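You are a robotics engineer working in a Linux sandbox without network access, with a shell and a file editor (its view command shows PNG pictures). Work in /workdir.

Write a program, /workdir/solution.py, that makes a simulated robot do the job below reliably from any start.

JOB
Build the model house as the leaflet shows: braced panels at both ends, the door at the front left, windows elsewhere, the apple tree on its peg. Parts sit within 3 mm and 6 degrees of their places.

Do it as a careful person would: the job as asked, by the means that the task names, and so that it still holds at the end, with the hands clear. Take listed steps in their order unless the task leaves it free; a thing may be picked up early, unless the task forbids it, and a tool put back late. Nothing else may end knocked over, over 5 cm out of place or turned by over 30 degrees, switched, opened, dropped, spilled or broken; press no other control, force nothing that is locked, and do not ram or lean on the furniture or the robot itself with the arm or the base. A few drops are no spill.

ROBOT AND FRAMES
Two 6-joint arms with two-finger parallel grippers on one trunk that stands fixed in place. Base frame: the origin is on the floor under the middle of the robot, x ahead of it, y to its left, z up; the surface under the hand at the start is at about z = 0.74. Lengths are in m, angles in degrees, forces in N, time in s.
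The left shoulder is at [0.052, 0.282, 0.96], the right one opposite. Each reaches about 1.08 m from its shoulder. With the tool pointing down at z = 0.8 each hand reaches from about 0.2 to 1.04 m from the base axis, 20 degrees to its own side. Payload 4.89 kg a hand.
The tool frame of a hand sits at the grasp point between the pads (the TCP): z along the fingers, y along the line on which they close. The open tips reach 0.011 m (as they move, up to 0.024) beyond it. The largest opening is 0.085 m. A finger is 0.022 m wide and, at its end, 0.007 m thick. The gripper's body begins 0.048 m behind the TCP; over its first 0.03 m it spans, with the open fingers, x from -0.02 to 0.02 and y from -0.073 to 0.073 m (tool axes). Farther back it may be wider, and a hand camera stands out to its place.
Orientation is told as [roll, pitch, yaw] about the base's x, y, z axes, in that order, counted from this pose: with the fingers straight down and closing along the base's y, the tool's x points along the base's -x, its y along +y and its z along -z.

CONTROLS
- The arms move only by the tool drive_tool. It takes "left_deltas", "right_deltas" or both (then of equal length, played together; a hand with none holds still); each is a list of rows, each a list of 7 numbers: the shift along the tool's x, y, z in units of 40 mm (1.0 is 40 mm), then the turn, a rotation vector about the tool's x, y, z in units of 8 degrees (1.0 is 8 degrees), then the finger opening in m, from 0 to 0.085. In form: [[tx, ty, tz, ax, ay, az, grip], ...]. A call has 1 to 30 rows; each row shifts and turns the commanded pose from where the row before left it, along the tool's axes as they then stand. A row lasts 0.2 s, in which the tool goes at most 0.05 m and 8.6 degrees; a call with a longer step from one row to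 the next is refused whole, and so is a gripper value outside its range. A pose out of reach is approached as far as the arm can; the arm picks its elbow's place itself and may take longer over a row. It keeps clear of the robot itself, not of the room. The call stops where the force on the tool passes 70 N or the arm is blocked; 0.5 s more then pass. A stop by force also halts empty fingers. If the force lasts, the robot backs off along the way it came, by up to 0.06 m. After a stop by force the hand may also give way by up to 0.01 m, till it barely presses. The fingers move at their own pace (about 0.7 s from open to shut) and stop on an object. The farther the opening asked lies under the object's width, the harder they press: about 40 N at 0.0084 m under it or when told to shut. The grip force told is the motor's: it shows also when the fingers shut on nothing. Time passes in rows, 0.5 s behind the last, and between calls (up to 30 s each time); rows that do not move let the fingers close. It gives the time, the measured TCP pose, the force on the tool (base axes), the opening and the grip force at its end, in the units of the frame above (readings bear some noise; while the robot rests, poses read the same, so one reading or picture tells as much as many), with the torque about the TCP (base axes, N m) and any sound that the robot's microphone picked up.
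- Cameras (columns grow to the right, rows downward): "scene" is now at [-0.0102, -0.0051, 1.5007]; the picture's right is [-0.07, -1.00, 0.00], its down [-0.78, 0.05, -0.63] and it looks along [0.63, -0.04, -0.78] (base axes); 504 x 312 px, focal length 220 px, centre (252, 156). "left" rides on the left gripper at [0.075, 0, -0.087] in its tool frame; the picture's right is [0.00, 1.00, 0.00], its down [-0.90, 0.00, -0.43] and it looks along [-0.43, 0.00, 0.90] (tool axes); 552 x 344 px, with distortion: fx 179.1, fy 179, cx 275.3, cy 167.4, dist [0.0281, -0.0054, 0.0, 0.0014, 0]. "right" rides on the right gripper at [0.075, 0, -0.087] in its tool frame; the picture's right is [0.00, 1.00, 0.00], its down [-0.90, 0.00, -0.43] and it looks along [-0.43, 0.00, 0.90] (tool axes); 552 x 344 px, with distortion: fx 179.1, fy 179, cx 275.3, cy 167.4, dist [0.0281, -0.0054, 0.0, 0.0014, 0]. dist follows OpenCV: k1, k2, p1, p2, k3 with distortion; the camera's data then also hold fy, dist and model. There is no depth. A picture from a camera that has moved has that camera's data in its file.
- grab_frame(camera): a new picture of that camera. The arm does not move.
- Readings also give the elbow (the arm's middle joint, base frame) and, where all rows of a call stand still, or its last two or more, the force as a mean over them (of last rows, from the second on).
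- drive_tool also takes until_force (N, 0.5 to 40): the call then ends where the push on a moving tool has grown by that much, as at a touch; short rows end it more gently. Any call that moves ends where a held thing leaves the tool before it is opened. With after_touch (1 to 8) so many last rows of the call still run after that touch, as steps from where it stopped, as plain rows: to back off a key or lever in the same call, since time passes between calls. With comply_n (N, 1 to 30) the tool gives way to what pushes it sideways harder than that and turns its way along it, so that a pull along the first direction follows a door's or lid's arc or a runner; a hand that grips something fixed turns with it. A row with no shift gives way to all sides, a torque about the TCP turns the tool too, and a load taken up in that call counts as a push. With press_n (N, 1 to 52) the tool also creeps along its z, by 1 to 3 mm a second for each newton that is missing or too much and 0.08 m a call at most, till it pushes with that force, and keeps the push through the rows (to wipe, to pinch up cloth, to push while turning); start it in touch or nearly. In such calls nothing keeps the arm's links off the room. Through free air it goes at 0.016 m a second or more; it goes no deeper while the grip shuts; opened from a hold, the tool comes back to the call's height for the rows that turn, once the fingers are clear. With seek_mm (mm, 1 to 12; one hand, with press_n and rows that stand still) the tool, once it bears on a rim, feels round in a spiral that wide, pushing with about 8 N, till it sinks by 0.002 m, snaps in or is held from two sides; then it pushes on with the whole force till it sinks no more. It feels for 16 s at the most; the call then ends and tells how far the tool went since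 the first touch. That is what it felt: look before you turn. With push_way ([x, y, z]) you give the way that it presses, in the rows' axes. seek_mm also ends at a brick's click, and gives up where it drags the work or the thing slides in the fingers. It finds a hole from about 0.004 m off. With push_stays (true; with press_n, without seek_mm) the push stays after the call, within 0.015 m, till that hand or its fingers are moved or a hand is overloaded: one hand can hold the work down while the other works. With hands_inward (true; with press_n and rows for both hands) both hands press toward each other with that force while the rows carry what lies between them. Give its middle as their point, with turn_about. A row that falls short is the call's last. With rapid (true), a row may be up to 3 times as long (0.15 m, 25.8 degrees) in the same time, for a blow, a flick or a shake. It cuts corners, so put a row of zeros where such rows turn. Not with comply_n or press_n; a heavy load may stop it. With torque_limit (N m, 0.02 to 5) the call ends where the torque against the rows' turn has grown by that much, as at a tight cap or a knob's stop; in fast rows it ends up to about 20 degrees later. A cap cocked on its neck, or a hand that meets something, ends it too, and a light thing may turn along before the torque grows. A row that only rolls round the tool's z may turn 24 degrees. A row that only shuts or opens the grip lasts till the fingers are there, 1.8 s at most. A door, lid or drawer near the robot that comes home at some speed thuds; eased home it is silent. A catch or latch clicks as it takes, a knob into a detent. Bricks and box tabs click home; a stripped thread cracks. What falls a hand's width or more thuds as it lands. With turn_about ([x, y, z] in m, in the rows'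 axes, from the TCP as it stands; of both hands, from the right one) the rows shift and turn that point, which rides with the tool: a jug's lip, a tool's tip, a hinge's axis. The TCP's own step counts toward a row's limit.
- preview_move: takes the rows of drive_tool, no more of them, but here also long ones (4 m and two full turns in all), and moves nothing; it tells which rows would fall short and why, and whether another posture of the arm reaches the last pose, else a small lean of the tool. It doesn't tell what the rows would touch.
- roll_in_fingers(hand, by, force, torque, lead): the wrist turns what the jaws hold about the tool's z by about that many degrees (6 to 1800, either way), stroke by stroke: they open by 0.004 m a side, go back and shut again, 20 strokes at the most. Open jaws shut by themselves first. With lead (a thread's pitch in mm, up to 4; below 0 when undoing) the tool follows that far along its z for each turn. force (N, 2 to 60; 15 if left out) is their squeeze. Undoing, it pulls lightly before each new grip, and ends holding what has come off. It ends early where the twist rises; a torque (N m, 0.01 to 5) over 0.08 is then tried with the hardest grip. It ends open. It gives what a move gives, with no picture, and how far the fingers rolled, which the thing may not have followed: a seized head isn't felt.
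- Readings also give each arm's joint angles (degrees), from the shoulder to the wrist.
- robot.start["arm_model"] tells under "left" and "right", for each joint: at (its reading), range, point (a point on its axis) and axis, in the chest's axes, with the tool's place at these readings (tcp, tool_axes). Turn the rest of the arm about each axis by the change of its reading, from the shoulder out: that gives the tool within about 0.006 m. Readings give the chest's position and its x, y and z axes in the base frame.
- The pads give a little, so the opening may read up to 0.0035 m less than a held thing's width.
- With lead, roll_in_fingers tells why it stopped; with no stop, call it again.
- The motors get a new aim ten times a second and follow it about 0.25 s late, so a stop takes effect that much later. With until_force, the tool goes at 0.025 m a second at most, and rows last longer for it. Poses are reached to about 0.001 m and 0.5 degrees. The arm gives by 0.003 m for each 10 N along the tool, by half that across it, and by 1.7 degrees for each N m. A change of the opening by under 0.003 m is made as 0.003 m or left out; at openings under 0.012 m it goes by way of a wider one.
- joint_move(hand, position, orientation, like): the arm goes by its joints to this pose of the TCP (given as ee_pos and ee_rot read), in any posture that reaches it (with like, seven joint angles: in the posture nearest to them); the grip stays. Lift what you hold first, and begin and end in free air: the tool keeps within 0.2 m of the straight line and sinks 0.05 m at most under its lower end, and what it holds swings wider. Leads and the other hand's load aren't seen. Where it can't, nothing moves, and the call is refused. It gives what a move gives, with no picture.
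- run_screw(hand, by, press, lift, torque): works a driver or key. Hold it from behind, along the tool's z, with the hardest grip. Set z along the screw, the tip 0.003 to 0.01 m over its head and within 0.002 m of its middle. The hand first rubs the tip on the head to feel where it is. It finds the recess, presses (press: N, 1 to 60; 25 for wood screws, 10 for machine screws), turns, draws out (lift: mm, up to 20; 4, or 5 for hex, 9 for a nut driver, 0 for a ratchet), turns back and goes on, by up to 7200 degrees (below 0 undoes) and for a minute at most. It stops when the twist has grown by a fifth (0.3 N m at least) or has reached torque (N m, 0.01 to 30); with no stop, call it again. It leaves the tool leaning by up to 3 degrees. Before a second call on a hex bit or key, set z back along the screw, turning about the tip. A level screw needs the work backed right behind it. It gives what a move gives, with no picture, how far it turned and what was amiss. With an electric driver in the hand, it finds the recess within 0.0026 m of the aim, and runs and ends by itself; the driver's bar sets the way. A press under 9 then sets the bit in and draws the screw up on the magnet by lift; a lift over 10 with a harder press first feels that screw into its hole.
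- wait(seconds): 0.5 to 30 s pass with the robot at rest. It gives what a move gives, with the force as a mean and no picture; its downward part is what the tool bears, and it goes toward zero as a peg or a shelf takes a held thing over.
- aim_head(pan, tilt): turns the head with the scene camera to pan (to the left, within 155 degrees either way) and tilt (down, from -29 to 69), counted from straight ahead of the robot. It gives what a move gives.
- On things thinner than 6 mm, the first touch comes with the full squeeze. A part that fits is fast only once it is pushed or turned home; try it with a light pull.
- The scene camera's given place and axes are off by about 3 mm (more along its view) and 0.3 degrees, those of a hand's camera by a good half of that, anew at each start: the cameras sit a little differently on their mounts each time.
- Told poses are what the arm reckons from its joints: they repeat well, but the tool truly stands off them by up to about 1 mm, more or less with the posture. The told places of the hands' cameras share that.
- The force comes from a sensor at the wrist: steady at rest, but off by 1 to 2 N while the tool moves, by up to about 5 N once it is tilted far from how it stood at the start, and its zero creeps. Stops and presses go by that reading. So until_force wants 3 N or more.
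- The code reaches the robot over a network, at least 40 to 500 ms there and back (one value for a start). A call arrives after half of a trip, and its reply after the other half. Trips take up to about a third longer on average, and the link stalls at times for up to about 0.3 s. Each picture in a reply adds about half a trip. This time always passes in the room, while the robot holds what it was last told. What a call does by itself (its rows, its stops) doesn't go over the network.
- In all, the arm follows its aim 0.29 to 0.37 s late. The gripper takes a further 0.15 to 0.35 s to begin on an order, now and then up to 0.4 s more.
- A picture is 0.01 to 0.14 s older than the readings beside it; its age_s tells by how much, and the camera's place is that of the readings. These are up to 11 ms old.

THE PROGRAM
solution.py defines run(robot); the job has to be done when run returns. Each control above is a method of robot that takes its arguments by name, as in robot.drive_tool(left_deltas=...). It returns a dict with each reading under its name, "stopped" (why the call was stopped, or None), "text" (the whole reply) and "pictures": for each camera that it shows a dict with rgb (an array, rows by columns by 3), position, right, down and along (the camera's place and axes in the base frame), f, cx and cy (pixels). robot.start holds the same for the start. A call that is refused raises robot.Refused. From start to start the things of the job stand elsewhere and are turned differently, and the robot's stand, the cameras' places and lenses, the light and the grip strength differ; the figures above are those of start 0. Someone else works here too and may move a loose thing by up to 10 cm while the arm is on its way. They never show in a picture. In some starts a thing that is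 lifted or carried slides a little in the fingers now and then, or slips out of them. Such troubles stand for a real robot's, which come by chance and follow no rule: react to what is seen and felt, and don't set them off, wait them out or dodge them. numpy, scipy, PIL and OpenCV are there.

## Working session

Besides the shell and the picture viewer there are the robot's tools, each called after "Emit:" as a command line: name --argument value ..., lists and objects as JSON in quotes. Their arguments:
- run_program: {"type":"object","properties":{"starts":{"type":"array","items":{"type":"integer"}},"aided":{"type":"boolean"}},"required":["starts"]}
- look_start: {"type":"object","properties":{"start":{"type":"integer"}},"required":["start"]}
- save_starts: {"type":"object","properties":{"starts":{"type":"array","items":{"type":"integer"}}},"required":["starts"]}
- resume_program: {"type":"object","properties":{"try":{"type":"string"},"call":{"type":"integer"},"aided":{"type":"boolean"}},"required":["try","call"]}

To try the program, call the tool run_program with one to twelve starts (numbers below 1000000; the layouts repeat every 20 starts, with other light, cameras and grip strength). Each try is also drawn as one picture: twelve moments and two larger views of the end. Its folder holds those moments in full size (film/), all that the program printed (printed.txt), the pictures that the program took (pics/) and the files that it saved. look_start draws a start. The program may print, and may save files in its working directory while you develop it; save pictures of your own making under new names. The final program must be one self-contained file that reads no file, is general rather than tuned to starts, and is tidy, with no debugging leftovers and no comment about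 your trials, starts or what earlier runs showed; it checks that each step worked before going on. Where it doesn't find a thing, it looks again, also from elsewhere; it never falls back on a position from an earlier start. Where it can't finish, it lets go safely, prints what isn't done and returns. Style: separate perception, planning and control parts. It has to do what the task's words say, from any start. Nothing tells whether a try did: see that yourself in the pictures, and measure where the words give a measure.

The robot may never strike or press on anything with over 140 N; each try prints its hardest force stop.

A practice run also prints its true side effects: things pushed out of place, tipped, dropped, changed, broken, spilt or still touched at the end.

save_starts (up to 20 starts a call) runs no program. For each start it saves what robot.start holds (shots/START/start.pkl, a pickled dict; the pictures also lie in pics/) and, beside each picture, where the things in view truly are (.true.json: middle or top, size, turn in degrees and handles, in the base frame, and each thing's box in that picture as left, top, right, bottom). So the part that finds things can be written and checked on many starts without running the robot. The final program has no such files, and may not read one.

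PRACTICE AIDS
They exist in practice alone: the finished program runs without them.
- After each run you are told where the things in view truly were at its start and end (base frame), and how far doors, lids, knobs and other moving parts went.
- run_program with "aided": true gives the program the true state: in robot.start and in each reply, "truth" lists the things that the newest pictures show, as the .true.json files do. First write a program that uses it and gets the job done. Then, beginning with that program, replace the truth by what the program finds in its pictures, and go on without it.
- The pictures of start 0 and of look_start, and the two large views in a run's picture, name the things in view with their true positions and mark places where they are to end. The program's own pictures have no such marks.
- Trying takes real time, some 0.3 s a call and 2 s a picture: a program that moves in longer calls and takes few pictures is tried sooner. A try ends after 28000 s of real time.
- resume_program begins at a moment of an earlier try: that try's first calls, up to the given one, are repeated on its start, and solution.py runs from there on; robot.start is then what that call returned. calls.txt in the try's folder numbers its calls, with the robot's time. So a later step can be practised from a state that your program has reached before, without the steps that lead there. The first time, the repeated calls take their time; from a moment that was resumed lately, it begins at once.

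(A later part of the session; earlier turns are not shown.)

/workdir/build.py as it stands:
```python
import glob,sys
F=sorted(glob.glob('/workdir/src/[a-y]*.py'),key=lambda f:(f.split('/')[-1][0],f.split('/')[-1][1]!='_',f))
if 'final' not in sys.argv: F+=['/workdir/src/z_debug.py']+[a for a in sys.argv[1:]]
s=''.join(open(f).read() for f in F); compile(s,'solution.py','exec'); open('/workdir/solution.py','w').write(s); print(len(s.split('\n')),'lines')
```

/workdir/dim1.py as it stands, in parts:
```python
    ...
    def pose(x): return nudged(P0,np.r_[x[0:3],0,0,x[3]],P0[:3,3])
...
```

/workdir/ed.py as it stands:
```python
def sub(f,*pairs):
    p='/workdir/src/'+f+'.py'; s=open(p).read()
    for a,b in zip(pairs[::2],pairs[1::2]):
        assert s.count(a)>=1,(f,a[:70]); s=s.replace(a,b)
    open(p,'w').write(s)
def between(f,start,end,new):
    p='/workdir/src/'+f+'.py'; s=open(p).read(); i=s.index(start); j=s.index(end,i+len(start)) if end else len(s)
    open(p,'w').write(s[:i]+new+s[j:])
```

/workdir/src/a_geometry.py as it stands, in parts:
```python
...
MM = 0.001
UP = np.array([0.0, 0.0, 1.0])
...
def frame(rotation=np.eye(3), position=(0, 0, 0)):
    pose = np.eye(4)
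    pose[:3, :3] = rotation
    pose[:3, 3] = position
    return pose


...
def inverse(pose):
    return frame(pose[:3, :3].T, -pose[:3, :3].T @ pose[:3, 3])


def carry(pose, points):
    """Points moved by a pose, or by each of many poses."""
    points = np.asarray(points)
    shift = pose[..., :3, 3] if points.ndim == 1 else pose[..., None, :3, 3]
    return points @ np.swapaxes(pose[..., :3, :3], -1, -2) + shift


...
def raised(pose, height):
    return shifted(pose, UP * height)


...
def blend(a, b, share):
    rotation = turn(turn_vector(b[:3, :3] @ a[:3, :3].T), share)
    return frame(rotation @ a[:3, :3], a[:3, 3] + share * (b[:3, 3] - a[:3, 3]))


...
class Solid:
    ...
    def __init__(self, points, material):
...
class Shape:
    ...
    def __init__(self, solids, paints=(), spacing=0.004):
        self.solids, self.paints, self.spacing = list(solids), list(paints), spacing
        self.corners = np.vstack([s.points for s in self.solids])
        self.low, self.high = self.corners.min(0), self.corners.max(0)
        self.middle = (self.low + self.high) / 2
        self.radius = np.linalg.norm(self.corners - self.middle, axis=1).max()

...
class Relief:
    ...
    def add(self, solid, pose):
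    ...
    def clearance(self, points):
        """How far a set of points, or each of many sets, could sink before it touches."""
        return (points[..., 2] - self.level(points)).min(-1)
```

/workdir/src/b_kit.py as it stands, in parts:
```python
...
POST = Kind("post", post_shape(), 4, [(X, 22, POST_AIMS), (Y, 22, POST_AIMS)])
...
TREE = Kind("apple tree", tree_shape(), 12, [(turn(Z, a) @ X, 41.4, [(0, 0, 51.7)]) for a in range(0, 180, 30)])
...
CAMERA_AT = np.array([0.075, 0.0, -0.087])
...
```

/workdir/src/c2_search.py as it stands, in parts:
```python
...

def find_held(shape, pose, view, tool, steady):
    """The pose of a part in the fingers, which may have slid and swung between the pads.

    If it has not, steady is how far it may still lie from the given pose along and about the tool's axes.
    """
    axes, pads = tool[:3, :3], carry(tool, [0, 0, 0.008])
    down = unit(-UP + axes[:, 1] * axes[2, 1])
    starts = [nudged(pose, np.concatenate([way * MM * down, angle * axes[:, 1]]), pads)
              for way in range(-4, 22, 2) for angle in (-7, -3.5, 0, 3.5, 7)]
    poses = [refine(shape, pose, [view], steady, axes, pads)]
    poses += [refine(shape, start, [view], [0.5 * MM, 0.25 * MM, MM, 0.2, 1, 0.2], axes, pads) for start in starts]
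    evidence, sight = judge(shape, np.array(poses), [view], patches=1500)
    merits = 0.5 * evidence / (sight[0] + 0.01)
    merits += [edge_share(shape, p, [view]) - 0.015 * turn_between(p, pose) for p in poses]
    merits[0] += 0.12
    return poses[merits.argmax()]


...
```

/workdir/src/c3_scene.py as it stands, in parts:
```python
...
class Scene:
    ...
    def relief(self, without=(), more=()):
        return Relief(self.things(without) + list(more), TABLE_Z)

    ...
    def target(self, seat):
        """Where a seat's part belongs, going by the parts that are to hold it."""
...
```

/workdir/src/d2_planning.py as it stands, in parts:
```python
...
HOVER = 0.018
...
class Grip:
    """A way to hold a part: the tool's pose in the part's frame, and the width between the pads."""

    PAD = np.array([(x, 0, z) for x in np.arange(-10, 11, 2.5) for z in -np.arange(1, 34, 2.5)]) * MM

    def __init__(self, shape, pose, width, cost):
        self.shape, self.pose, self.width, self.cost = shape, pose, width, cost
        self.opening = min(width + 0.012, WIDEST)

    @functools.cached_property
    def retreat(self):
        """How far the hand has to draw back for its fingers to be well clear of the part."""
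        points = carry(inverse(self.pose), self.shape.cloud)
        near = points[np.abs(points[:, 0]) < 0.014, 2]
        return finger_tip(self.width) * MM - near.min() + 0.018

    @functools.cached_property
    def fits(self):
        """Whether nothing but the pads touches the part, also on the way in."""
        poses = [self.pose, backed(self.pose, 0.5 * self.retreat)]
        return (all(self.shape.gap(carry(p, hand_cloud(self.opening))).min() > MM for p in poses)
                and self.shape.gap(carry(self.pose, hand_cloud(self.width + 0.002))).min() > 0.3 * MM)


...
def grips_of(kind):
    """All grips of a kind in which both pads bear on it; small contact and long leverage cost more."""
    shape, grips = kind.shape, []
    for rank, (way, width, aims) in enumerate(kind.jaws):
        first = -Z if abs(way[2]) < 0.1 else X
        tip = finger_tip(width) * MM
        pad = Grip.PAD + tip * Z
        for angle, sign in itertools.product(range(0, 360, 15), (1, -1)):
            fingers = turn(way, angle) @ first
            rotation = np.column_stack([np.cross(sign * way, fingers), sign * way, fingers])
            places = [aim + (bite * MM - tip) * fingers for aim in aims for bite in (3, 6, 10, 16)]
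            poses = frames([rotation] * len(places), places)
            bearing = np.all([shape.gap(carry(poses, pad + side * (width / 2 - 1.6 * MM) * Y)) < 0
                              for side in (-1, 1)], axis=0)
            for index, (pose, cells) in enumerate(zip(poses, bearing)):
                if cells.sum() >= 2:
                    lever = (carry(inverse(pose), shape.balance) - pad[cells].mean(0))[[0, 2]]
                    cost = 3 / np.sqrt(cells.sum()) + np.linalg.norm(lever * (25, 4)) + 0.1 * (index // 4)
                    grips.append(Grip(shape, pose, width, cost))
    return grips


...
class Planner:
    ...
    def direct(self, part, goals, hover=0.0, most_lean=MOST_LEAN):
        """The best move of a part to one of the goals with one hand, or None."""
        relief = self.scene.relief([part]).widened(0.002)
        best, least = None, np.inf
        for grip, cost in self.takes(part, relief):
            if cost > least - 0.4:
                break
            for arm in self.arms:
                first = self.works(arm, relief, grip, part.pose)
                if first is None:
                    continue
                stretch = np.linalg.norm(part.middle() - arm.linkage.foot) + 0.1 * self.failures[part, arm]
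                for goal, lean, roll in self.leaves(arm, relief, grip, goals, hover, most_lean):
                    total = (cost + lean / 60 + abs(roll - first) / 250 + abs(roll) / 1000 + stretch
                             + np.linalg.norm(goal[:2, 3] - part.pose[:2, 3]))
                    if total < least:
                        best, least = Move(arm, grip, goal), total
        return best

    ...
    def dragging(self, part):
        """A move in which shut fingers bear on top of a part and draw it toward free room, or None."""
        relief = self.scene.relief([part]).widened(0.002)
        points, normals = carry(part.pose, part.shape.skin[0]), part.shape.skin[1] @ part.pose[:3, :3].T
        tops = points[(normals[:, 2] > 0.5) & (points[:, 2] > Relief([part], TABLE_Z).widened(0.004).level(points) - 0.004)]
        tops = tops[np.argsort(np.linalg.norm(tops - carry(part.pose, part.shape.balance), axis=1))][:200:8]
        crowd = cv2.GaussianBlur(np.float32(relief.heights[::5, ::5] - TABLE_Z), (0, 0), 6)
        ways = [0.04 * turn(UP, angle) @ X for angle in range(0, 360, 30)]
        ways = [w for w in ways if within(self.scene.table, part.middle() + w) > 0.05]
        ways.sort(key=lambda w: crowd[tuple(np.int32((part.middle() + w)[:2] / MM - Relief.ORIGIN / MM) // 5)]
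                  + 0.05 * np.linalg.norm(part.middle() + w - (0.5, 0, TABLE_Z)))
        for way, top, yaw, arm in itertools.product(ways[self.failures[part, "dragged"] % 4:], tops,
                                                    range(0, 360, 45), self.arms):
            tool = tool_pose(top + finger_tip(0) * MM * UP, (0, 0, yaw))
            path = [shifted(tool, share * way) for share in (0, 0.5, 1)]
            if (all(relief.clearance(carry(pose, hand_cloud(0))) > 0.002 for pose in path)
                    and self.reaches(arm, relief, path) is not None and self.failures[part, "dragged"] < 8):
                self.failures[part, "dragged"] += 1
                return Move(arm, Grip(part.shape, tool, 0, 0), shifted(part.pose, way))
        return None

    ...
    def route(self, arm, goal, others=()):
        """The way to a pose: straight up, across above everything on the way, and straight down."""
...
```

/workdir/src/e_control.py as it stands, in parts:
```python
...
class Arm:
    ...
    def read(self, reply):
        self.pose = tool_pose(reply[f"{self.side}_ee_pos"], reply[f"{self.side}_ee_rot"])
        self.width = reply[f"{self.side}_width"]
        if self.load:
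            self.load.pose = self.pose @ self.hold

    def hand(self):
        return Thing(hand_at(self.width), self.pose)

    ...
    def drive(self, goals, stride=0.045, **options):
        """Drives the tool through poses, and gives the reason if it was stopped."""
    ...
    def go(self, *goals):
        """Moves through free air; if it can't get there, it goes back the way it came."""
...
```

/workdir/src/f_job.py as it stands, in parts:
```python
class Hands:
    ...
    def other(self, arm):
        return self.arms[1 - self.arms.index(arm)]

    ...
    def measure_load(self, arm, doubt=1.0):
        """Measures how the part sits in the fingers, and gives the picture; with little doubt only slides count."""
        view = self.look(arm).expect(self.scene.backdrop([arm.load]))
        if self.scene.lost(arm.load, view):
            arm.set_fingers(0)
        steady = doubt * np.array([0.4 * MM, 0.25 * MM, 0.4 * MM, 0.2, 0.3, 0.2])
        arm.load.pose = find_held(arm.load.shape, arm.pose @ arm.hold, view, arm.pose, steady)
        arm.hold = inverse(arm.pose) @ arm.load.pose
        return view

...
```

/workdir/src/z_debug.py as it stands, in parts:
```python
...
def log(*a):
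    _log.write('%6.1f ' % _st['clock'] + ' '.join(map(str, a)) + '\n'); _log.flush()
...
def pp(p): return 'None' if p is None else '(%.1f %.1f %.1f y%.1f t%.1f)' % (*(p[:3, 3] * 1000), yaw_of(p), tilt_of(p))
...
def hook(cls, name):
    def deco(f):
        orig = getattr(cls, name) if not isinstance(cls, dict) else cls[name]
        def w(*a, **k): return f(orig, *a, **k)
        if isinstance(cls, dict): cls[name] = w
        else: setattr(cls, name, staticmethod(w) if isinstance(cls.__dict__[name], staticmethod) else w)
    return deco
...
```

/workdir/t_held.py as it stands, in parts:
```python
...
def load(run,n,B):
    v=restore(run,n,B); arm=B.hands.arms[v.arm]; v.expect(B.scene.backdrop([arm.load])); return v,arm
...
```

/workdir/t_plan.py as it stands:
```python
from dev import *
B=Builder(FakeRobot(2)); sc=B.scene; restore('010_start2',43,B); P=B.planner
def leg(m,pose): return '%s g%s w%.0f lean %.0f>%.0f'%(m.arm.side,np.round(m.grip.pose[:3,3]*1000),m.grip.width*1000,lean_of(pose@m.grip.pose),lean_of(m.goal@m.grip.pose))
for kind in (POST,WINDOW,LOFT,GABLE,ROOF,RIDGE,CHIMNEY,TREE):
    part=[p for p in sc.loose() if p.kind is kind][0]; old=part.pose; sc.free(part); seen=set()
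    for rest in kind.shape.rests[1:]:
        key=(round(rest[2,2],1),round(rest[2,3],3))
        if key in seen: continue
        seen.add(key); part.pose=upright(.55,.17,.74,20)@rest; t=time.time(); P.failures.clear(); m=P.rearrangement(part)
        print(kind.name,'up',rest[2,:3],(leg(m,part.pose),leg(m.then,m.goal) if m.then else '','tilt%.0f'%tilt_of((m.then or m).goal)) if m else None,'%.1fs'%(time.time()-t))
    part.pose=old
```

View /workdir/v/a.png

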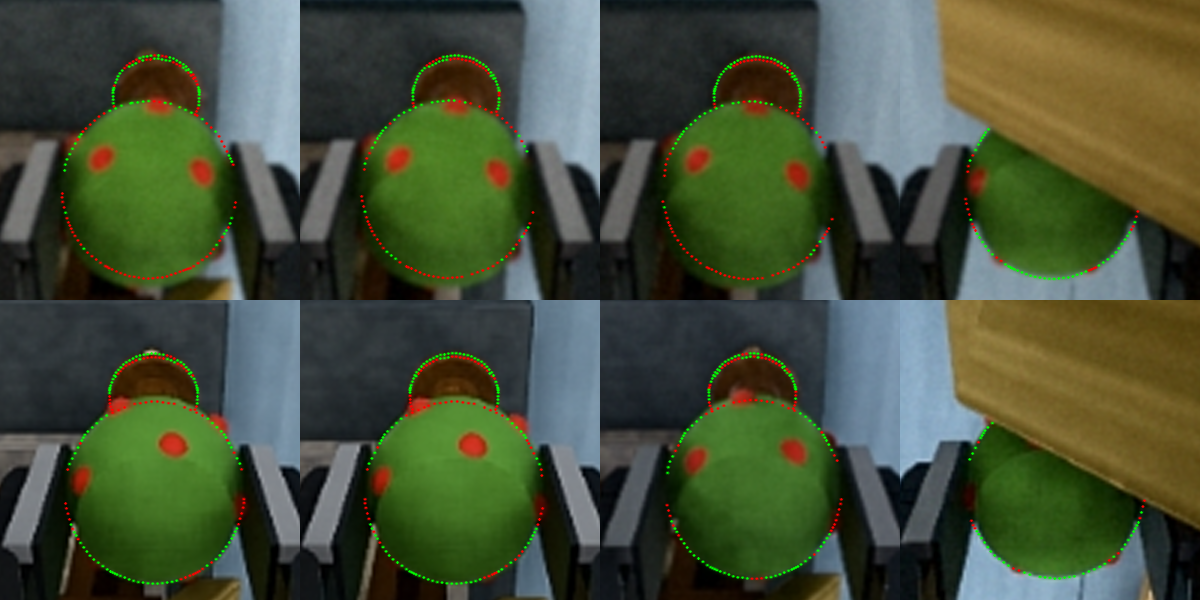

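```bash
cd /workdir; python - <<'E'
from ed import *
sub('d2_planning',
'''    """A way to hold a part: the tool's pose in the part's frame, and the width between the pads."""
''','''    """A way to hold a part: the tool's pose in the part's frame, and the width between the pads.

    contact is the middle of the patch where the pads bear, in the tool's frame.
    """
''',
'''    def __init__(self, shape, pose, width, cost):
        self.shape, self.pose, self.width, self.cost = shape, pose, width, cost
''','''    def __init__(self, shape, pose, width=0.0, contact=(0, 0, 0), cost=0.0):
        self.shape, self.pose, self.width, self.contact, self.cost = shape, pose, width, contact, cost
''',
'''    for rank, (way, width, aims) in enumerate(kind.jaws):''','''    for way, width, aims in kind.jaws:''',
'''                    lever = (carry(inverse(pose), shape.balance) - pad[cells].mean(0))[[0, 2]]
''','''                    contact = pad[cells].mean(0)
                    lever = (carry(inverse(pose), shape.balance) - contact)[[0, 2]]
''','Grip(shape, pose, width, cost))','Grip(shape, pose, width, contact, cost))',
'Grip(part.shape, tool, 0, 0)','Grip(part.shape, tool)',
'''                    total = (cost + lean / 60 + abs(roll - first) / 250 + abs(roll) / 1000 + stretch
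                             + np.linalg.norm(goal[:2, 3] - part.pose[:2, 3]))
''','''                    sight = np.linspace(goal[:3, 3], carry(goal @ grip.pose, CAMERA_AT), 30) + hover * UP
                    total = (cost + lean / 60 + abs(roll - first) / 250 + abs(roll) / 1000 + stretch
                             + np.linalg.norm(goal[:2, 3] - part.pose[:2, 3]) + 0.5 * (relief.clearance(sight) < -MM))
''')
sub('c2_search','def find_held(shape, pose, view, tool, steady):','def find_held(shape, pose, view, axes, pads, steady):',
'''    axes, pads = tool[:3, :3], carry(tool, [0, 0, 0.008])
''','')
sub('f_job','''        steady = doubt * np.array([0.4 * MM, 0.25 * MM, 0.4 * MM, 0.2, 0.3, 0.2])
        arm.load.pose = find_held(arm.load.shape, arm.pose @ arm.hold, view, arm.pose, steady)
''','''        sway = 2.0 if arm.load.kind is TREE else 0.25
        steady = doubt * np.array([0.4 * MM, 0.25 * MM, 0.4 * MM, sway, sway, 0.2])
        arm.load.pose = find_held(arm.load.shape, arm.pose @ arm.hold, view,
                                  arm.pose[:3, :3], carry(arm.pose, arm.grip.contact), steady)
''')
E
grep -n "find_held" *.py | cut -c1-170
cat > drops.py <<'E'


# ---- forced drops (development only) ----
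_drop = dict(rng=None, done=set())
def _drop_rng(self):
    if _drop['rng'] is None:
        _drop['rng'] = np.random.default_rng(int(1e4 * abs(self.arms[0].robot.start['right_ee_pos'][0])) + DROP_SEED)
    return _drop['rng']
DROP_SEED, DROP_P = 1, 0.3
@hook(Hands, 'insert')
def _(o, self, arm, seat, twin):
    rng = _drop_rng(self)
    if seat not in _drop['done'] and not _st.get('res'):
        _drop['done'].add(seat)
        if rng.random() < DROP_P * (0.5 if seat.kind is POST else 1):
            goal = raised(self.scene.target(seat) @ twin @ inverse(arm.hold), seat.entry + HOVER)
            way = [arm.pose] + self.planner.route(arm, goal, [self.other(arm).hand()])
            way = [blend(a, b, s) for a, b in zip(way, way[1:]) for s in np.linspace(0, 1, 2 + int(np.linalg.norm(a[:3, 3] - b[:3, 3]) / 0.045))[1:]]
            k = rng.integers(1, len(way)); part = arm.load
            arm.go(*way[:k]); log('FORCED DROP', part.kind.name, k, len(way), pp(part.pose))
            arm.load = None; arm.opening = arm.width + 0.006; arm.drive(way[k - 1:k + 2]); arm.load = part; arm.read(_st['reply'])
            arm.opening = 0; arm.drive([arm.pose])
            log('  still held', arm.width)
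    return o(self, arm, seat, twin)
E
python t_plan.py 2>&1 | tail -5; python build.py drops.py
```

```text
solution.py:1002:def find_held(shape, pose, view, tool, steady):
solution.py:1864:        arm.load.pose = find_held(arm.load.shape, arm.pose @ arm.hold, view, arm.pose, steady)
t_held2.py:6:    p=find_held(sh,pose,v,arm.pose,ST); d=axes.T@(p[:3,3]-pose[:3,3])*1000; e0=true_err(v,th,pose); e1=true_err(v,th,p)
t_held2.py:10:    q=nudged(p,np.concatenate([dz*MM*UP,an*axes[:,1]]),pads); r=find_held(sh,q,v,arm.pose,ST)
t_tree.py:10:        p=find_held(t.shape,p0,v,arm.pose,np.array([0.4 * MM, 0.25 * MM, 0.4 * MM, 2, 2, 0.2]))
chimney up [0.   1.   0.04] ('left g[ 0. 15. 42.] w24 lean 43>45', '', 'tilt0') 0.5s
chimney up [-0.  0. -1.] ('left g[0. 0. 9.] w24 lean 0>0', '', 'tilt180') 7.6s
apple tree up [-0.98  0.16  0.13] ('left g[-12.   0.  64.] w41 lean 38>45', '', 'tilt0') 1.0s
apple tree up [-0.28  0.04 -0.96] ('right g[-3.  0. 39.] w41 lean 3>67', 'left g[ 0. -5. 56.] w41 lean 67>45', 'tilt0') 3.9s
apple tree up [-0.  0. -1.] ('right g[ 0. -0. 45.] w41 lean 0>68', 'left g[ 5. -0. 56.] w41 lean 68>45', 'tilt0') 1.7s
2268 lines
```

Emit:
run_program --starts '[7,8,9,10]' --aided true

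```text
start 7: the program ran to its end; ended at 1578 s after 705 calls; force stops 0; side effects: none; picture: runs/013_start7/film.png
truly, at the start (base frame, m): slate base middle [0.374, -0.017, 0.755], turned 6.0 degrees; grooved post middle [0.545, -0.209, 0.783], turned -10.0 degrees; grooved post middle [0.605, -0.059, 0.783], turned -45.0 degrees; grooved post middle [0.903, -0.397, 0.783], turned 29.0 degrees; grooved post middle [0.805, -0.339, 0.783], turned 152.0 degrees; grooved post middle [0.419, -0.17, 0.783], turned 50.0 degrees; grooved post middle [0.264, -0.252, 0.783], turned -16.0 degrees; braced panel middle [0.679, -0.326, 0.779], turned -91.0 degrees; braced panel middle [0.731, -0.237, 0.779], turned -91.0 degrees; window panel middle [0.729, -0.327, 0.779], turned -91.0 degrees; window panel middle [0.629, -0.325, 0.779], turned -91.0 degrees; window panel middle [0.681, -0.236, 0.779], turned -91.0 degrees; door panel middle [0.631, -0.235, 0.779], turned -91.0 degrees; loft floor middle [0.325, 0.22, 0.752], turned 140.0 degrees; gable middle [0.535, -0.367, 0.771], turned -113.0 degrees; gable middle [0.638, -0.481, 0.771], turned -72.0 degrees
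truly, at the end (base frame, m): slate base middle [0.374, -0.017, 0.755], turned 6.0 degrees; grooved post middle [0.436, -0.049, 0.801], turned 96.0 degrees; grooved post middle [0.36, -0.057, 0.801], turned -174.0 degrees; grooved post middle [0.277, 0.011, 0.801], turned 96.0 degrees; grooved post middle [0.285, -0.065, 0.801], turned 6.0 degrees; braced panel middle [0.281, -0.027, 0.803], turned -84.0 degrees; window panel middle [0.398, -0.054, 0.803], turned 6.0 degrees; door panel middle [0.322, -0.061, 0.803], turned 6.0 degrees; loft floor middle [0.357, -0.019, 0.849], turned -174.0 degrees; thatched roof middle [0.357, -0.019, 0.889], turned 6.0 degrees; chimney middle [0.28, -0.027, 0.948], turned -173.0 degrees; chimney middle [0.434, -0.01, 0.948], turned 7.0 degrees; iris strip middle [0.357, -0.019, 0.94], turned -175.0 degrees; apple tree middle [0.489, -0.057, 0.794], turned -60.0 degrees
8 mishaps; ['The house is built.'] seated 20 real 2052

start 8: the program ran to its end; ended at 8391 s after 3984 calls; force stops 0; side effects: none; picture: runs/013_start8/film.png
truly, at the start (base frame, m): slate base middle [0.615, -0.152, 0.755], turned -90.0 degrees; grooved post middle [0.764, -0.037, 0.783], turned 140.0 degrees; grooved post middle [0.824, -0.492, 0.783], turned -55.0 degrees; grooved post middle [0.473, -0.28, 0.783], turned 129.0 degrees; grooved post middle [0.398, -0.362, 0.783], turned 130.0 degrees; grooved post middle [0.634, -0.591, 0.783], turned 15.0 degrees; grooved post middle [0.599, -0.45, 0.783], turned -148.0 degrees; braced panel middle [0.715, -0.45, 0.779], turned -90.0 degrees; braced panel middle [0.765, -0.36, 0.779], turned -90.0 degrees; window panel middle [0.765, -0.45, 0.779], turned -90.0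 degrees; window panel middle [0.665, -0.45, 0.779], turned -90.0 degrees; window panel middle [0.715, -0.36, 0.779], turned -90.0 degrees; door panel middle [0.665, -0.36, 0.779], turned -90.0 degrees; loft floor middle [0.487, 0.156, 0.752], turned -180.0 degrees; gable middle [0.474, -0.533, 0.771], turned -92.0 degrees; gable middle [0.615, -0.543, 0.771], turned -90.0 degrees
truly, at the end (base frame, m): slate base middle [0.615, -0.152, 0.755], turned -90.0 degrees; grooved post middle [0.577, -0.058, 0.801], turned 0.0 degrees; grooved post middle [0.577, -0.211, 0.801], turned 0.0 degrees; grooved post middle [0.653, -0.211, 0.801], turned -180.0 degrees; grooved post middle [0.577, -0.134, 0.801], turned 90.0 degrees; braced panel middle [0.615, -0.211, 0.803], turned 0.0 degrees; braced panel middle [0.615, -0.059, 0.803], turned 0.0 degrees; window panel middle [0.577, -0.173, 0.803], turned -90.0 degrees; door panel middle [0.577, -0.097, 0.803], turned -90.0 degrees; loft floor middle [0.615, -0.134, 0.849], turned 90.0 degrees; gable middle [0.615, -0.21, 0.874], turned -90.0 degrees; gable middle [0.613, -0.058, 0.874], turned 90.0 degrees; thatched roof middle [0.771, 0.311, 0.787], turned -60.0 degrees; chimney middle [0.473, 0.031, 0.761], turned 29.0 degrees; chimney middle [0.545, 0.266, 0.761], turned -46.0 degrees; iris strip middle [0.511, -0.095, 0.752], turned 107.0 degrees
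14 mishaps; ['Stopped: too many steps went wrong. Not in place: 1 x roof, 1 x ridge strip, 2 x chimney, 1 x apple tree'] seated 15 real 9239

start 9: the program ran to its end; ended at 870 s after 358 calls; force stops 0; side effects: none; picture: runs/013_start9/film.png
truly, at the start (base frame, m): slate base middle [0.565, -0.152, 0.755], turned -90.0 degrees; grooved post middle [0.352, -0.221, 0.783], turned 71.0 degrees; grooved post middle [0.429, -0.204, 0.783], turned -1.0 degrees; grooved post middle [0.413, -0.253, 0.783], turned 167.0 degrees; grooved post middle [0.51, -0.633, 0.783], turned -109.0 degrees; grooved post middle [0.451, -0.355, 0.783], turned -6.0 degrees; grooved post middle [0.304, -0.511, 0.783], turned 55.0 degrees; braced panel middle [0.632, -0.45, 0.779], turned -94.0 degrees; braced panel middle [0.688, -0.364, 0.779], turned -94.0 degrees; window panel middle [0.682, -0.454, 0.779], turned -94.0 degrees; window panel middle [0.582, -0.447, 0.779], turned -94.0 degrees; window panel middle [0.638, -0.36, 0.779], turned -94.0 degrees; door panel middle [0.588, -0.357, 0.779], turned -94.0 degrees; loft floor middle [0.429, 0.111, 0.752], turned -99.0 degrees; gable middle [0.489, -0.518, 0.771], turned -96.0 degrees; gable middle [0.769, -0.527, 0.771], turned -121.0 degrees
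truly, at the end (base frame, m): slate base middle [0.565, -0.152, 0.755], turned -90.0 degrees; grooved post middle [0.603, -0.211, 0.801], turned 91.0 degrees; grooved post middle [0.603, -0.059, 0.801], turned 0.0 degrees; grooved post middle [0.603, -0.135, 0.801], turned 179.0 degrees; grooved post middle [0.527, -0.211, 0.801], turned -90.0 degrees; grooved post middle [0.527, -0.058, 0.801], turned 0.0 degrees; grooved post middle [0.527, -0.135, 0.801], turned 90.0 degrees; braced panel middle [0.564, -0.211, 0.803], turned 0.0 degrees; window panel middle [0.526, -0.173, 0.803], turned -90.0 degrees; window panel middle [0.602, -0.173, 0.803], turned -90.0 degrees; window panel middle [0.604, -0.097, 0.803], turned -90.0 degrees; door panel middle [0.526, -0.096, 0.803], turned -89.0 degrees; loft floor middle [0.533, -0.073, 0.855], turned -92.0 degrees; gable middle [0.489, -0.518, 0.771], turned -96.0 degrees; gable middle [0.769, -0.527, 0.771], turned -121.0 degrees; thatched roof middle [0.704, 0.139, 0.787], turned 94.0 degrees
1 mishaps; ['Stopped: the base is nowhere to be seen. Not in place: 1 x loft floor, 2 x gable, 1 x roof, 1 x ridge strip, 2 x chimney, 1 x apple tree'] seated 12 real 1217

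start 10: the program ran to its end; ended at 1874 s after 815 calls; force stops 0; side effects: none; picture: runs/013_start10/film.png
truly, at the start (base frame, m): slate base middle [0.609, -0.042, 0.755], turned 111.0 degrees; grooved post middle [0.569, -0.483, 0.783], turned -90.0 degrees; grooved post middle [0.797, -0.065, 0.783], turned -12.0 degrees; grooved post middle [0.619, -0.404, 0.783], turned -170.0 degrees; grooved post middle [0.648, -0.275, 0.783], turned -105.0 degrees; grooved post middle [0.786, 0.013, 0.783], turned 23.0 degrees; grooved post middle [0.504, -0.239, 0.783], turned -90.0 degrees; braced panel middle [0.848, -0.389, 0.779], turned -74.0 degrees; braced panel middle [0.87, -0.289, 0.779], turned -74.0 degrees; window panel middle [0.896, -0.375, 0.779], turned -74.0 degrees; window panel middle [0.8, -0.403, 0.779], turned -74.0 degrees; window panel middle [0.823, -0.303, 0.779], turned -74.0 degrees; door panel middle [0.775, -0.317, 0.779], turned -74.0 degrees; loft floor middle [0.675, 0.215, 0.752], turned -90.0 degrees; gable middle [0.576, -0.346, 0.771], turned -79.0 degrees; gable middle [0.778, -0.502, 0.771], turned -72.0 degrees
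truly, at the end (base frame, m): slate base middle [0.609, -0.042, 0.755], turned 111.0 degrees; grooved post middle [0.623, 0.026, 0.801], turned -69.0 degrees; grooved post middle [0.579, -0.072, 0.801], turned 22.0 degrees; grooved post middle [0.678, -0.116, 0.801], turned -69.0 degrees; grooved post middle [0.607, -0.143, 0.801], turned 21.0 degrees; grooved post middle [0.552, -0.001, 0.801], turned -69.0 degrees; braced panel middle [0.587, 0.012, 0.803], turned 21.0 degrees; braced panel middle [0.643, -0.13, 0.803], turned -158.0 degrees; window panel middle [0.565, -0.037, 0.803], turned -69.0 degrees; window panel middle [0.592, -0.108, 0.803], turned -69.0 degrees; loft floor middle [0.615, -0.059, 0.849], turned -69.0 degrees; gable middle [0.587, 0.012, 0.874], turned 112.0 degrees; thatched roof middle [0.615, -0.059, 0.889], turned -69.0 degrees; chimney middle [0.586, 0.014, 0.948], turned -158.0 degrees; chimney middle [0.643, -0.132, 0.948], turned 22.0 degrees; iris strip middle [0.614, -0.06, 0.94], turned -68.0 degrees
8 mishaps; ['The house is built.'] seated 20 real 2353
```

```bash
cd /workdir; for s in 7 10; do echo == $s; grep -E "PRINT|FORCED|FINAL|DO (shift|drag)|locate.*p([3-9][0-9]|[1-9][0-9][0-9])" runs/013_start$s/log.txt | cut -c1-190; done
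```

```text
== 7
 262.3 FORCED DROP post 6 12 (482.1 -82.2 791.6 y178.2 t0.1)
 267.9 PRINT Looking again: the post slipped out of the fingers.
 288.2 locate post True p43 (471.2 -79.3 773.0 y-153.9 t89.5) [4.24 4.4 ] e0.87 TRUE [ 0.4  0.2 -0.4] y-33 t90 3s
 315.1 locate post True p47 (471.1 -79.3 772.7 y-66.1 t89.4) [4.2  4.31] e0.84 TRUE [ 0.4  0.1 -0.2] y-31 t90 3s
 315.1 DO shift (550.0 240.0 740.0 y60.0 t0.0) post left g[21.  0. 64.] w22 lean 31>68 right g[-15.   0.  37.] w22 lean 68>45 p47 real 413
 339.5 DO drag (512.9 -79.8 772.9 y-64.6 t90.0) post right g[479. -41. 809.] w0 lean 90>90  p49 real 437
 359.0 PRINT Looking again: the post had to be drawn into the open.
 379.4 DO shift (440.0 -210.0 740.0 y-30.0 t0.0) post left g[21.  0. 64.] w22 lean 32>68 right g[-15.   0.  37.] w22 lean 68>45 p53 real 479
 397.6 DO drag (507.3 -59.8 772.5 y-64.9 t89.6) post right g[487. -42. 803.] w0 lean 90>90  p55 real 497
 417.2 PRINT Looking again: the post had to be drawn into the open.
 437.4 DO drag (506.0 -99.3 772.9 y-65.2 t89.7) post right g[478. -41. 809.] w0 lean 90>90  p59 real 541
 452.4 PRINT Looking again: the post had to be drawn into the open.
 471.9 DO shift (440.0 -210.0 740.0 y-30.0 t0.0) post left g[21.  0. 64.] w22 lean 32>68 right g[-15.   0.  37.] w22 lean 68>45 p63 real 582
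 688.3 PRINT Looking again: the post does not go into its place.
1128.8 PRINT Looking again: the gable slipped out of the fingers.
1151.6 locate gable True p160 (529.9 -231.5 739.3 y148.8 t0.1) [2.28 3.01] e0.85 TRUE [1.1 0.5 1.4] y0 t0 3s
1179.0 locate gable True p164 (530.3 -231.1 740.0 y148.7 t0.0) [2.23 2.61] e0.84 TRUE [0.7 0.1 0.7] y0 t0 3s
1245.3 PRINT Looking again: the roof slipped out of the fingers.
1265.7 locate roof True p176 (678.6 423.2 740.0 y-22.7 t0.0) [3.95 4.18] e0.91  4s
1293.6 locate roof True p180 (678.6 422.9 740.0 y157.3 t0.0) [3.75 3.93] e0.89  4s
1364.6 FORCED DROP ridge strip 14 16 (356.8 -18.3 958.7 y5.9 t0.1)
1369.3 PRINT Looking again: the ridge strip slipped out of the fingers.
1388.9 locate ridge strip True p192 (357.4 -18.9 927.2 y4.9 t0.3) [3.07 4.15] e0.78  4s
1417.1 locate ridge strip True p196 (357.5 -19.1 927.2 y4.9 t0.4) [3.09 4.21] e0.75  4s
1570.4 FINAL po:0.5/1 po:0.3/0 po:0.4/0 po:0.5/0 po:0.4/2 po:0.4/0 br:1.5/0 br:0.1/0 wi:0.8/0 wi:0.4/0 wi:0.9/0 do:0.1/0 lo:0.7/0 ga:0.9/0 ga:0.6/1 ro:0.8/0 ri:0.6/1 ch:0.8/1 ch:1.0/1 ap:0.6
1570.4 PRINT The house is built.
== 10
 266.1 FORCED DROP post 8 14 (534.7 -85.9 842.8 y-166.7 t0.2)
 270.9 PRINT Looking again: the post slipped out of the fingers.
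 290.9 locate post True p44 (537.1 -77.8 758.3 y105.9 t0.1) [2.03 2.54] e0.89 TRUE [-0.1 -0.2  0.2] y0 t0 3s
 318.4 locate post True p48 (536.7 -77.8 758.0 y105.6 t0.1) [2.02 2.49] e0.93 TRUE [ 0.2 -0.2  0.5] y0 t0 3s
 474.1 FORCED DROP braced panel 11 16 (699.1 -169.7 831.7 y-3.2 t0.3)
 478.9 PRINT Looking again: the braced panel slipped out of the fingers.
 499.3 locate braced panel True p76 (606.7 -197.9 757.2 y-39.2 t88.3) [3.26 4.89] e0.79 TRUE [-0.2  0.2 -0.2] y-30 t90 3s
 527.3 locate braced panel True p80 (667.5 -174.2 758.9 y-98.7 t90.9) [4.07 5.19] e0.88 TRUE [-0.1  0.  -0.4] y30 t90 3s
 527.3 DO shift (460.0 -230.0 740.0 y0.0 t0.0) braced panel left g[-19.  13.  33.] w66 lean 1>52 right g[ 9.  0. 34.] w12 lean 52>30 p80 real 717
 700.0 FORCED DROP window panel 15 16 (592.4 -106.9 865.5 y-69.1 t0.5)
 705.2 PRINT Looking again: the window panel slipped out of the fingers.
 724.2 locate window panel True p103 (591.1 -108.5 770.1 y111.1 t0.8) [1.25 2.39] e0.89 TRUE [0.5 0.2 0.2] y-0 t0 3s
 752.3 locate window panel True p107 (591.2 -108.1 770.1 y-68.8 t0.6) [1.15 2.24] e0.88 TRUE [ 0.5 -0.   0.3] y-0 t0 3s
 809.7 FORCED DROP window panel 1 18 (894.1 -376.3 777.1 y-74.0 t0.4)
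 814.7 PRINT Looking again: the window panel slipped out of the fingers.
 838.7 locate window panel False p119 3s
 879.4 locate window panel False p127 6s
 924.9 locate window panel False p135 11s
 979.4 locate window panel True p143 (881.9 -381.7 811.3 y74.2 t158.7) [0.58 3.76] e0.54 TRUE [-5.8  5.2 -1.9] y32 t15 16s
1028.5 locate window panel True p147 (894.8 -374.6 747.3 y-73.8 t13.8) [1.23 2.54] e0.88 TRUE [0.6 0.1 0. ] y-0 t15 3s
1094.2 FORCED DROP door panel 6 14 (730.3 -223.0 819.8 y-71.8 t0.1)
1098.9 PRINT Looking again: the door panel slipped out of the fingers.
1118.2 locate door panel True p159 (724.0 -205.1 768.3 y-69.0 t69.7) [1.72 2.91] e0.76 TRUE [0.7 0.5 0.4] y-1 t70 3s
1146.3 locate door panel True p163 (724.0 -205.1 768.2 y-69.1 t70.4) [1.7  2.74] e0.79 TRUE [0.7 0.2 0.9] y-1 t70 3s
1146.3 DO shift (890.0 10.0 740.0 y-90.0 t0.0) door panel right g[12.  0. 54.] w12 lean 10>60  p163 real 1514
1242.2 FORCED DROP loft floor 3 14 (673.9 215.0 797.9 y-90.0 t0.4)
1247.6 PRINT Looking again: the loft floor slipped out of the fingers.
1267.1 locate loft floor True p179 (674.3 214.5 739.7 y90.0 t0.1) [5.47 6.  ] e0.90 TRUE [ 0.7  0.5 -0.1] y0 t0 4s
1295.8 locate loft floor True p183 (674.6 214.6 739.4 y90.0 t0.1) [5.42 5.87] e0.90 TRUE [0.4 0.5 0.2] y-0 t0 4s
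1395.1 FORCED DROP gable 16 24 (655.6 -169.6 926.6 y110.0 t0.2)
1399.9 PRINT Looking again: the gable slipped out of the fingers.
1421.5 locate gable True p200 (697.1 -293.3 747.6 y-163.2 t90.5) [2.78 3.97] e0.79 TRUE [-0.  -0.1 -0.4] y71 t90 3s
1449.0 locate gable True p204 (696.4 -293.5 747.0 y-163.4 t90.2) [4.42 5.32] e0.91 TRUE [0.6 0.2 0.1] y71 t90 3s
1449.0 DO shift (640.0 -410.0 740.0 y-120.0 t0.0) gable right g[-16.   0.  30.] w61 lean 0>45 left g[  0. -28.  34.] w14 lean 45>45 p204 real 1875
1720.4 FORCED DROP apple tree 11 17 (661.2 23.4 908.8 y-161.4 t0.4)
1725.6 PRINT Looking again: the apple tree slipped out of the fingers.
1755.9 locate apple tree True p242 (947.3 177.2 752.7 y68.8 t81.1) [2.34 2.96] e0.80  2s
1771.5 locate apple tree True p244 (947.9 175.6 753.4 y73.5 t83.5) [1.63 1.85] e0.69  2s
1771.5 DO shift (780.0 70.0 740.0 y90.0 t0.0) apple tree left g[13. -7. 60.] w41 lean 27>60  p244 real 2248
1866.1 FINAL po:0.9/0 po:0.3/1 po:0.3/1 po:0.7/1 po:0.6/0 po:0.6/0 br:1.4/0 br:0.3/0 wi:1.3/0 wi:1.1/0 wi:1.2/0 do:1.0/1 lo:0.1/0 ga:0.6/1 ga:1.3/1 ro:0.6/1 ri:1.3/0 ch:1.0/0 ch:1.0/1 ap:0.8
1866.1 PRINT The house is built.
```

```bash
cd /workdir; for s in 9; do echo == $s; grep -A40 FORCED runs/013_start$s/log.txt | cut -c1-170; done; echo == 8;  grep -E "PRINT|FORCED|FINAL|DO (shift|drag)|locate.*p([3-9][0-9]|[1-9][0-9][0-9])" runs/013_start8/log.txt | cut -c1-170 | head -80
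```

```text
== 9
 611.8 FORCED DROP loft floor 10 14 (531.1 -72.7 865.5 y87.9 t0.4)
 616.9 PRINT Looking again: the loft floor slipped out of the fingers.
 648.8   follow base False p95 d[0.0 0.0 0.0|0.0 0.0 0.0] [0.15 3.45] e0.67 TRUE [-0.3  0.   0. ] y-0 t0
 648.8 locate base False p95 4s
 648.8   follow rack True p95 d[-0.1 -1.0 0.0|0.0 0.0 0.0] [2.92 3.2 ] e0.98 
 648.8   follow chimney False p95 d[0.0 0.0 0.0|0.0 0.0 0.0] [-0.86  2.82] e0.35 
 648.8 locate base False p95 3s
 648.8 locate loft floor False p95 3s
 648.8 locate chimney False p95 3s
 701.4 locate base False p103 6s
 701.4   follow rack True p103 d[0.4 -1.0 0.0|0.0 0.0 -0.2] [7.29 8.06] e0.85 
 701.4 locate base False p103 3s
 701.4 locate loft floor False p103 7s
 701.4 locate chimney True p103 (556.3 59.1 739.5 y73.6 t3.7) [2.08 6.05] e0.63  6s
 762.1 locate base False p111 11s
 762.1   follow rack True p111 d[-0.0 0.2 0.0|0.0 0.0 0.1] [13.08 14.69] e0.79 
 762.1 locate base False p111 12s
 762.1 locate loft floor False p111 12s
 833.2 locate base False p119 15s
 833.2   follow rack True p119 d[0.0 -0.1 0.0|0.0 0.0 0.0] [20.38 22.79] e0.81 
 833.2 locate base False p119 16s
 833.2 locate loft floor False p119 19s
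 833.2 PRINT Stopped: the base is nowhere to be seen. Not in place: 1 x loft floor, 2 x gable, 1 x roof, 1 x ridge strip, 2 x chimney, 1 x apple tree
== 8
 232.2 FORCED DROP post 1 11 (472.6 -279.5 774.4 y-141.1 t0.1)
 237.4 PRINT Looking again: the post slipped out of the fingers.
 256.8 locate post True p38 (454.2 -250.9 751.1 y41.3 t90.2) [3.38 4.09] e0.82 TRUE [-0.3 -1.   0.1] y-19 t90 3s
 284.7 locate post True p42 (454.4 -250.9 750.8 y131.1 t89.9) [3.58 4.08] e0.86 TRUE [-0.5 -0.9  0. ] y-19 t90 3s
 414.8 DO shift (530.0 -400.0 740.0 y60.0 t0.0) post right g[ 0. 18. 48.] w22 lean 30>60  p62 real 542
 462.2 FORCED DROP post 3 10 (538.0 -366.1 775.0 y65.5 t0.4)
 467.3 PRINT Looking again: the post slipped out of the fingers.
 487.9 locate post True p73 (565.0 -365.5 750.7 y-19.5 t90.0) [3.49 4.07] e0.82 TRUE [-0.3 -0.5  0.3] y23 t90 3s
 516.5 locate post True p77 (564.8 -365.7 750.8 y-20.5 t89.9) [3.59 3.99] e0.74 TRUE [-0.1 -0.3  0.1] y24 t90 4s
 516.5 DO shift (530.0 -400.0 740.0 y-120.0 t0.0) post right g[  0. -18.  48.] w22 lean 30>60  p77 real 669
 641.8 FORCED DROP braced panel 8 17 (671.2 -345.0 833.2 y129.6 t0.3)
 646.9 PRINT Looking again: the braced panel slipped out of the fingers.
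 667.7 locate braced panel True p99 (699.8 -353.6 785.4 y-109.5 t91.4) [1.49 3.58] e0.61 TRUE [-0.  -1.1 -0.6] y-63 t90 3s
 667.7 locate window panel True p99 (727.4 -358.7 817.8 y97.2 t175.9) [0.41 1.81] e0.38 TRUE [-3.  -0.9 -6.3] y-7 t15 4s
 699.7 locate braced panel True p103 (700.0 -354.6 784.0 y-109.6 t89.7) [1.34 3.47] e0.65 TRUE [ 0.1 -0.1 -0.2] y-62 t90 3s
 728.3 locate window panel False p107 3s
 770.4 locate window panel True p115 (730.0 -359.5 740.0 y-80.2 t0.0) [0.46 2.23] e0.47 TRUE [-8.  -0.5  6.4] y-10 t15 6s
 807.3 locate window panel False p119 3s
 848.4 locate window panel False p127 5s
 893.0 locate window panel True p135 (720.0 -355.9 747.9 y-86.9 t9.3) [0.86 6.56] e0.62 TRUE [-3.1 -2.6 -1.1] y-3 t15 12s
 935.5 locate window panel True p139 (715.2 -359.7 746.9 y-90.0 t13.4) [0.46 1.73] e0.83 TRUE [-0.7 -0.4  0.3] y0 t15 3s
 935.5 DO shift (410.0 -230.0 740.0 y-30.0 t0.0) braced panel right g[-22.  -6.  33.] w66 lean 2>58 left g[ 9.  0. 34.] w12 lean 58>30 p139 real 1206
1013.0 DO shift (890.0 -420.0 740.0 y-90.0 t0.0) window panel right g[ 0.  0. 55.] w12 lean 13>0  p145 real 1319
1102.9 FORCED DROP window panel 3 16 (664.3 -449.2 833.6 y90.5 t0.1)
1107.8 PRINT Looking again: the window panel slipped out of the fingers.
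1131.8 locate window panel True p161 (664.4 -448.1 746.1 y90.4 t0.2) [0.92 2.56] e0.82 TRUE [-0.4 -0.   0.2] y-0 t0 3s
1159.5 locate window panel True p165 (664.2 -447.7 746.0 y-89.7 t0.3) [0.99 2.54] e0.85 TRUE [-0.  -0.4  0.3] y-0 t0 3s
1219.0 FORCED DROP window panel 3 14 (751.3 -416.8 777.7 y90.7 t0.1)
1224.6 PRINT Looking again: the window panel slipped out of the fingers.
1249.6 locate window panel True p177 (745.4 -419.5 762.5 y-85.2 t95.0) [2.06 5.56] e0.72 TRUE [1.1 0.4 2.4] y-1 t90 4s
1278.2 locate window panel True p181 (745.2 -419.2 762.0 y94.0 t95.4) [2.42 5.7 ] e0.71 TRUE [ 1.2 -0.2  3. ] y0 t90 3s
1278.2 DO drag (705.2 -419.2 762.0 y94.0 t95.4) window panel right g[ 710. -422.  788.] w0 lean 95>95  p181 real 1630
1295.9 PRINT Looking again: the window panel had to be drawn into the open.
1318.0 locate window panel True p185 (715.8 -421.1 757.8 y-85.9 t79.6) [2.22 5.71] e0.63 TRUE [ 0.2  0.  -1.7] y-1 t90 3s
1346.8 locate window panel True p189 (716.5 -420.9 758.4 y-86.1 t83.0) [2.86 5.66] e0.73 TRUE [-0.1 -0.2 -0.4] y-1 t90 3s
1346.8 DO shift (520.0 -400.0 740.0 y90.0 t0.0) door panel right g[ 0.  0. 55.] w12 lean 0>0  p189 real 1710
1383.6 DO shift (370.0 -420.0 740.0 y-60.0 t0.0) window panel right g[ 0. 14. 56.] w61 lean 23>60  p193 real 1751
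1393.2 DO shift (410.0 -240.0 740.0 y120.0 t0.0) window panel right g[ 0. 16. 32.] w61 lean 2>45 left g[ 0.  0. 55.] w12 lean 45>0 p195 real 1761
1524.7 FORCED DROP window panel 9 17 (712.2 -279.9 835.5 y-89.7 t0.1)
1529.7 PRINT Looking again: the window panel slipped out of the fingers.
1554.2 locate window panel True p213 (712.4 -280.4 740.3 y-89.4 t0.6) [1.51 2.5 ] e0.70 TRUE [ 0.3 -0.7  0. ] y-1 t0 3s
1582.6 locate window panel True p217 (712.8 -280.4 740.0 y90.6 t0.0) [1.45 2.53] e0.76 TRUE [ 0.2 -0.6  0.4] y-1 t0 3s
1723.8 FORCED DROP gable 4 20 (614.9 -470.5 777.7 y90.1 t0.4)
1728.9 PRINT Looking again: the gable slipped out of the fingers.
1750.2 locate gable True p239 (599.5 -438.3 758.1 y-98.8 t100.0) [3.57 5.23] e0.94 TRUE [-0.4 -0.5 -0.9] y57 t101 2s
1777.2 locate gable True p243 (599.4 -438.2 758.1 y-98.7 t100.3) [4.12 5.26] e0.94 TRUE [-0.3 -0.6 -0.7] y57 t101 3s
1777.2 DO shift (400.0 -300.0 740.0 y30.0 t0.0) gable right g[  8. -20.  26.] w78 lean 0>51 left g[  0. -23.  44.] w14 lean 51>15 p243 real 2194
1984.2 FORCED DROP ridge strip 6 13 (493.5 -103.3 880.7 y129.2 t0.2)
1989.0 PRINT Looking again: the ridge strip slipped out of the fingers.
2012.9 locate ridge strip True p271 (508.0 -95.5 751.1 y107.2 t153.5) [1.73 3.78] e0.76  3s
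2040.7 locate ridge strip True p275 (510.2 -95.0 740.3 y-72.4 t2.0) [2.32 3.37] e0.65  3s
2040.7 DO shift (460.0 -450.0 740.0 y-120.0 t0.0) roof right g[ 0.  0. 92.] w18 lean 0>0  p275 real 2452
2102.7 DO shift (460.0 -450.0 740.0 y-120.0 t0.0) roof right g[ 0.  0. 92.] w18 lean 0>0  p284 real 2521
2161.2 DO shift (460.0 -450.0 740.0 y-120.0 t0.0) roof right g[ 0.  0. 92.] w18 lean 0>0  p293 real 2590
2221.6 DO shift (460.0 -450.0 740.0 y-120.0 t0.0) roof right g[ 0.  0. 92.] w18 lean 0>0  p302 real 2660
2280.5 DO shift (460.0 -450.0 740.0 y-120.0 t0.0) roof right g[ 0.  0. 92.] w18 lean 0>0  p311 real 2729
2341.3 DO shift (460.0 -450.0 740.0 y-120.0 t0.0) roof right g[ 0.  0. 92.] w18 lean 0>0  p320 real 2802
2401.5 DO shift (460.0 -450.0 740.0 y-120.0 t0.0) roof right g[ 0.  0. 92.] w18 lean 0>0  p329 real 2874
2462.3 DO shift (460.0 -450.0 740.0 y-120.0 t0.0) roof right g[ 0.  0. 92.] w18 lean 0>0  p338 real 2942
2521.2 DO shift (460.0 -450.0 740.0 y-120.0 t0.0) roof right g[ 0.  0. 92.] w18 lean 0>0  p347 real 3010
2543.2 PRINT Looking again: the roof slipped out of the fingers.
2567.3 locate roof True p353 (456.4 -450.4 740.0 y-119.6 t0.0) [3.87 4.18] e0.91  3s
2595.6 locate roof True p357 (456.4 -450.5 740.0 y-119.7 t0.0) [3.72 3.94] e0.91  3s
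2637.3 DO shift (460.0 -450.0 740.0 y-120.0 t0.0) roof right g[ 0.  0. 92.] w18 lean 0>0  p362 real 3125
2697.3 DO shift (460.0 -450.0 740.0 y-120.0 t0.0) roof right g[ 0.  0. 92.] w18 lean 0>0  p371 real 3193
2758.2 DO shift (460.0 -450.0 740.0 y-120.0 t0.0) roof right g[ 0.  0. 92.] w18 lean 0>0  p380 real 3263
2817.3 DO shift (460.0 -450.0 740.0 y-120.0 t0.0) roof right g[ 0.  0. 92.] w18 lean 0>0  p389 real 3335
2878.0 DO shift (460.0 -450.0 740.0 y-120.0 t0.0) roof right g[ 0.  0. 92.] w18 lean 0>0  p398 real 3404
2938.2 DO shift (460.0 -450.0 740.0 y-120.0 t0.0) roof right g[ 0.  0. 92.] w18 lean 0>0  p407 real 3473
2997.1 DO shift (460.0 -450.0 740.0 y-120.0 t0.0) roof right g[ 0.  0. 92.] w18 lean 0>0  p416 real 3542
3056.9 DO shift (460.0 -450.0 740.0 y-120.0 t0.0) roof right g[ 0.  0. 92.] w18 lean 0>0  p425 real 3610
3116.2 DO shift (460.0 -450.0 740.0 y-120.0 t0.0) roof right g[ 0.  0. 92.] w18 lean 0>0  p434 real 3671
3176.0 DO shift (460.0 -450.0 740.0 y-120.0 t0.0) roof right g[ 0.  0. 92.] w18 lean 0>0  p443 real 3734
3233.7 DO shift (460.0 -450.0 740.0 y-120.0 t0.0) roof right g[ 0.  0. 92.] w18 lean 0>0  p452 real 3797
3292.8 DO shift (460.0 -450.0 740.0 y-120.0 t0.0) roof right g[ 0.  0. 92.] w18 lean 0>0  p461 real 3864
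3352.6 DO shift (460.0 -450.0 740.0 y-120.0 t0.0) roof right g[ 0.  0. 92.] w18 lean 0>0  p470 real 3932
3374.6 PRINT Looking again: the roof slipped out of the fingers.
3393.6 locate roof True p476 (475.0 -442.1 740.0 y61.6 t0.0) [3.84 4.17] e0.90  3s
3421.7 locate roof True p480 (475.0 -442.2 740.0 y61.6 t0.1) [3.68 3.94] e0.88  3s
3458.3 DO shift (460.0 -450.0 740.0 y60.0 t0.0) roof right g[ 0.  0. 96.] w18 lean 0>0  p485 real 4040
```

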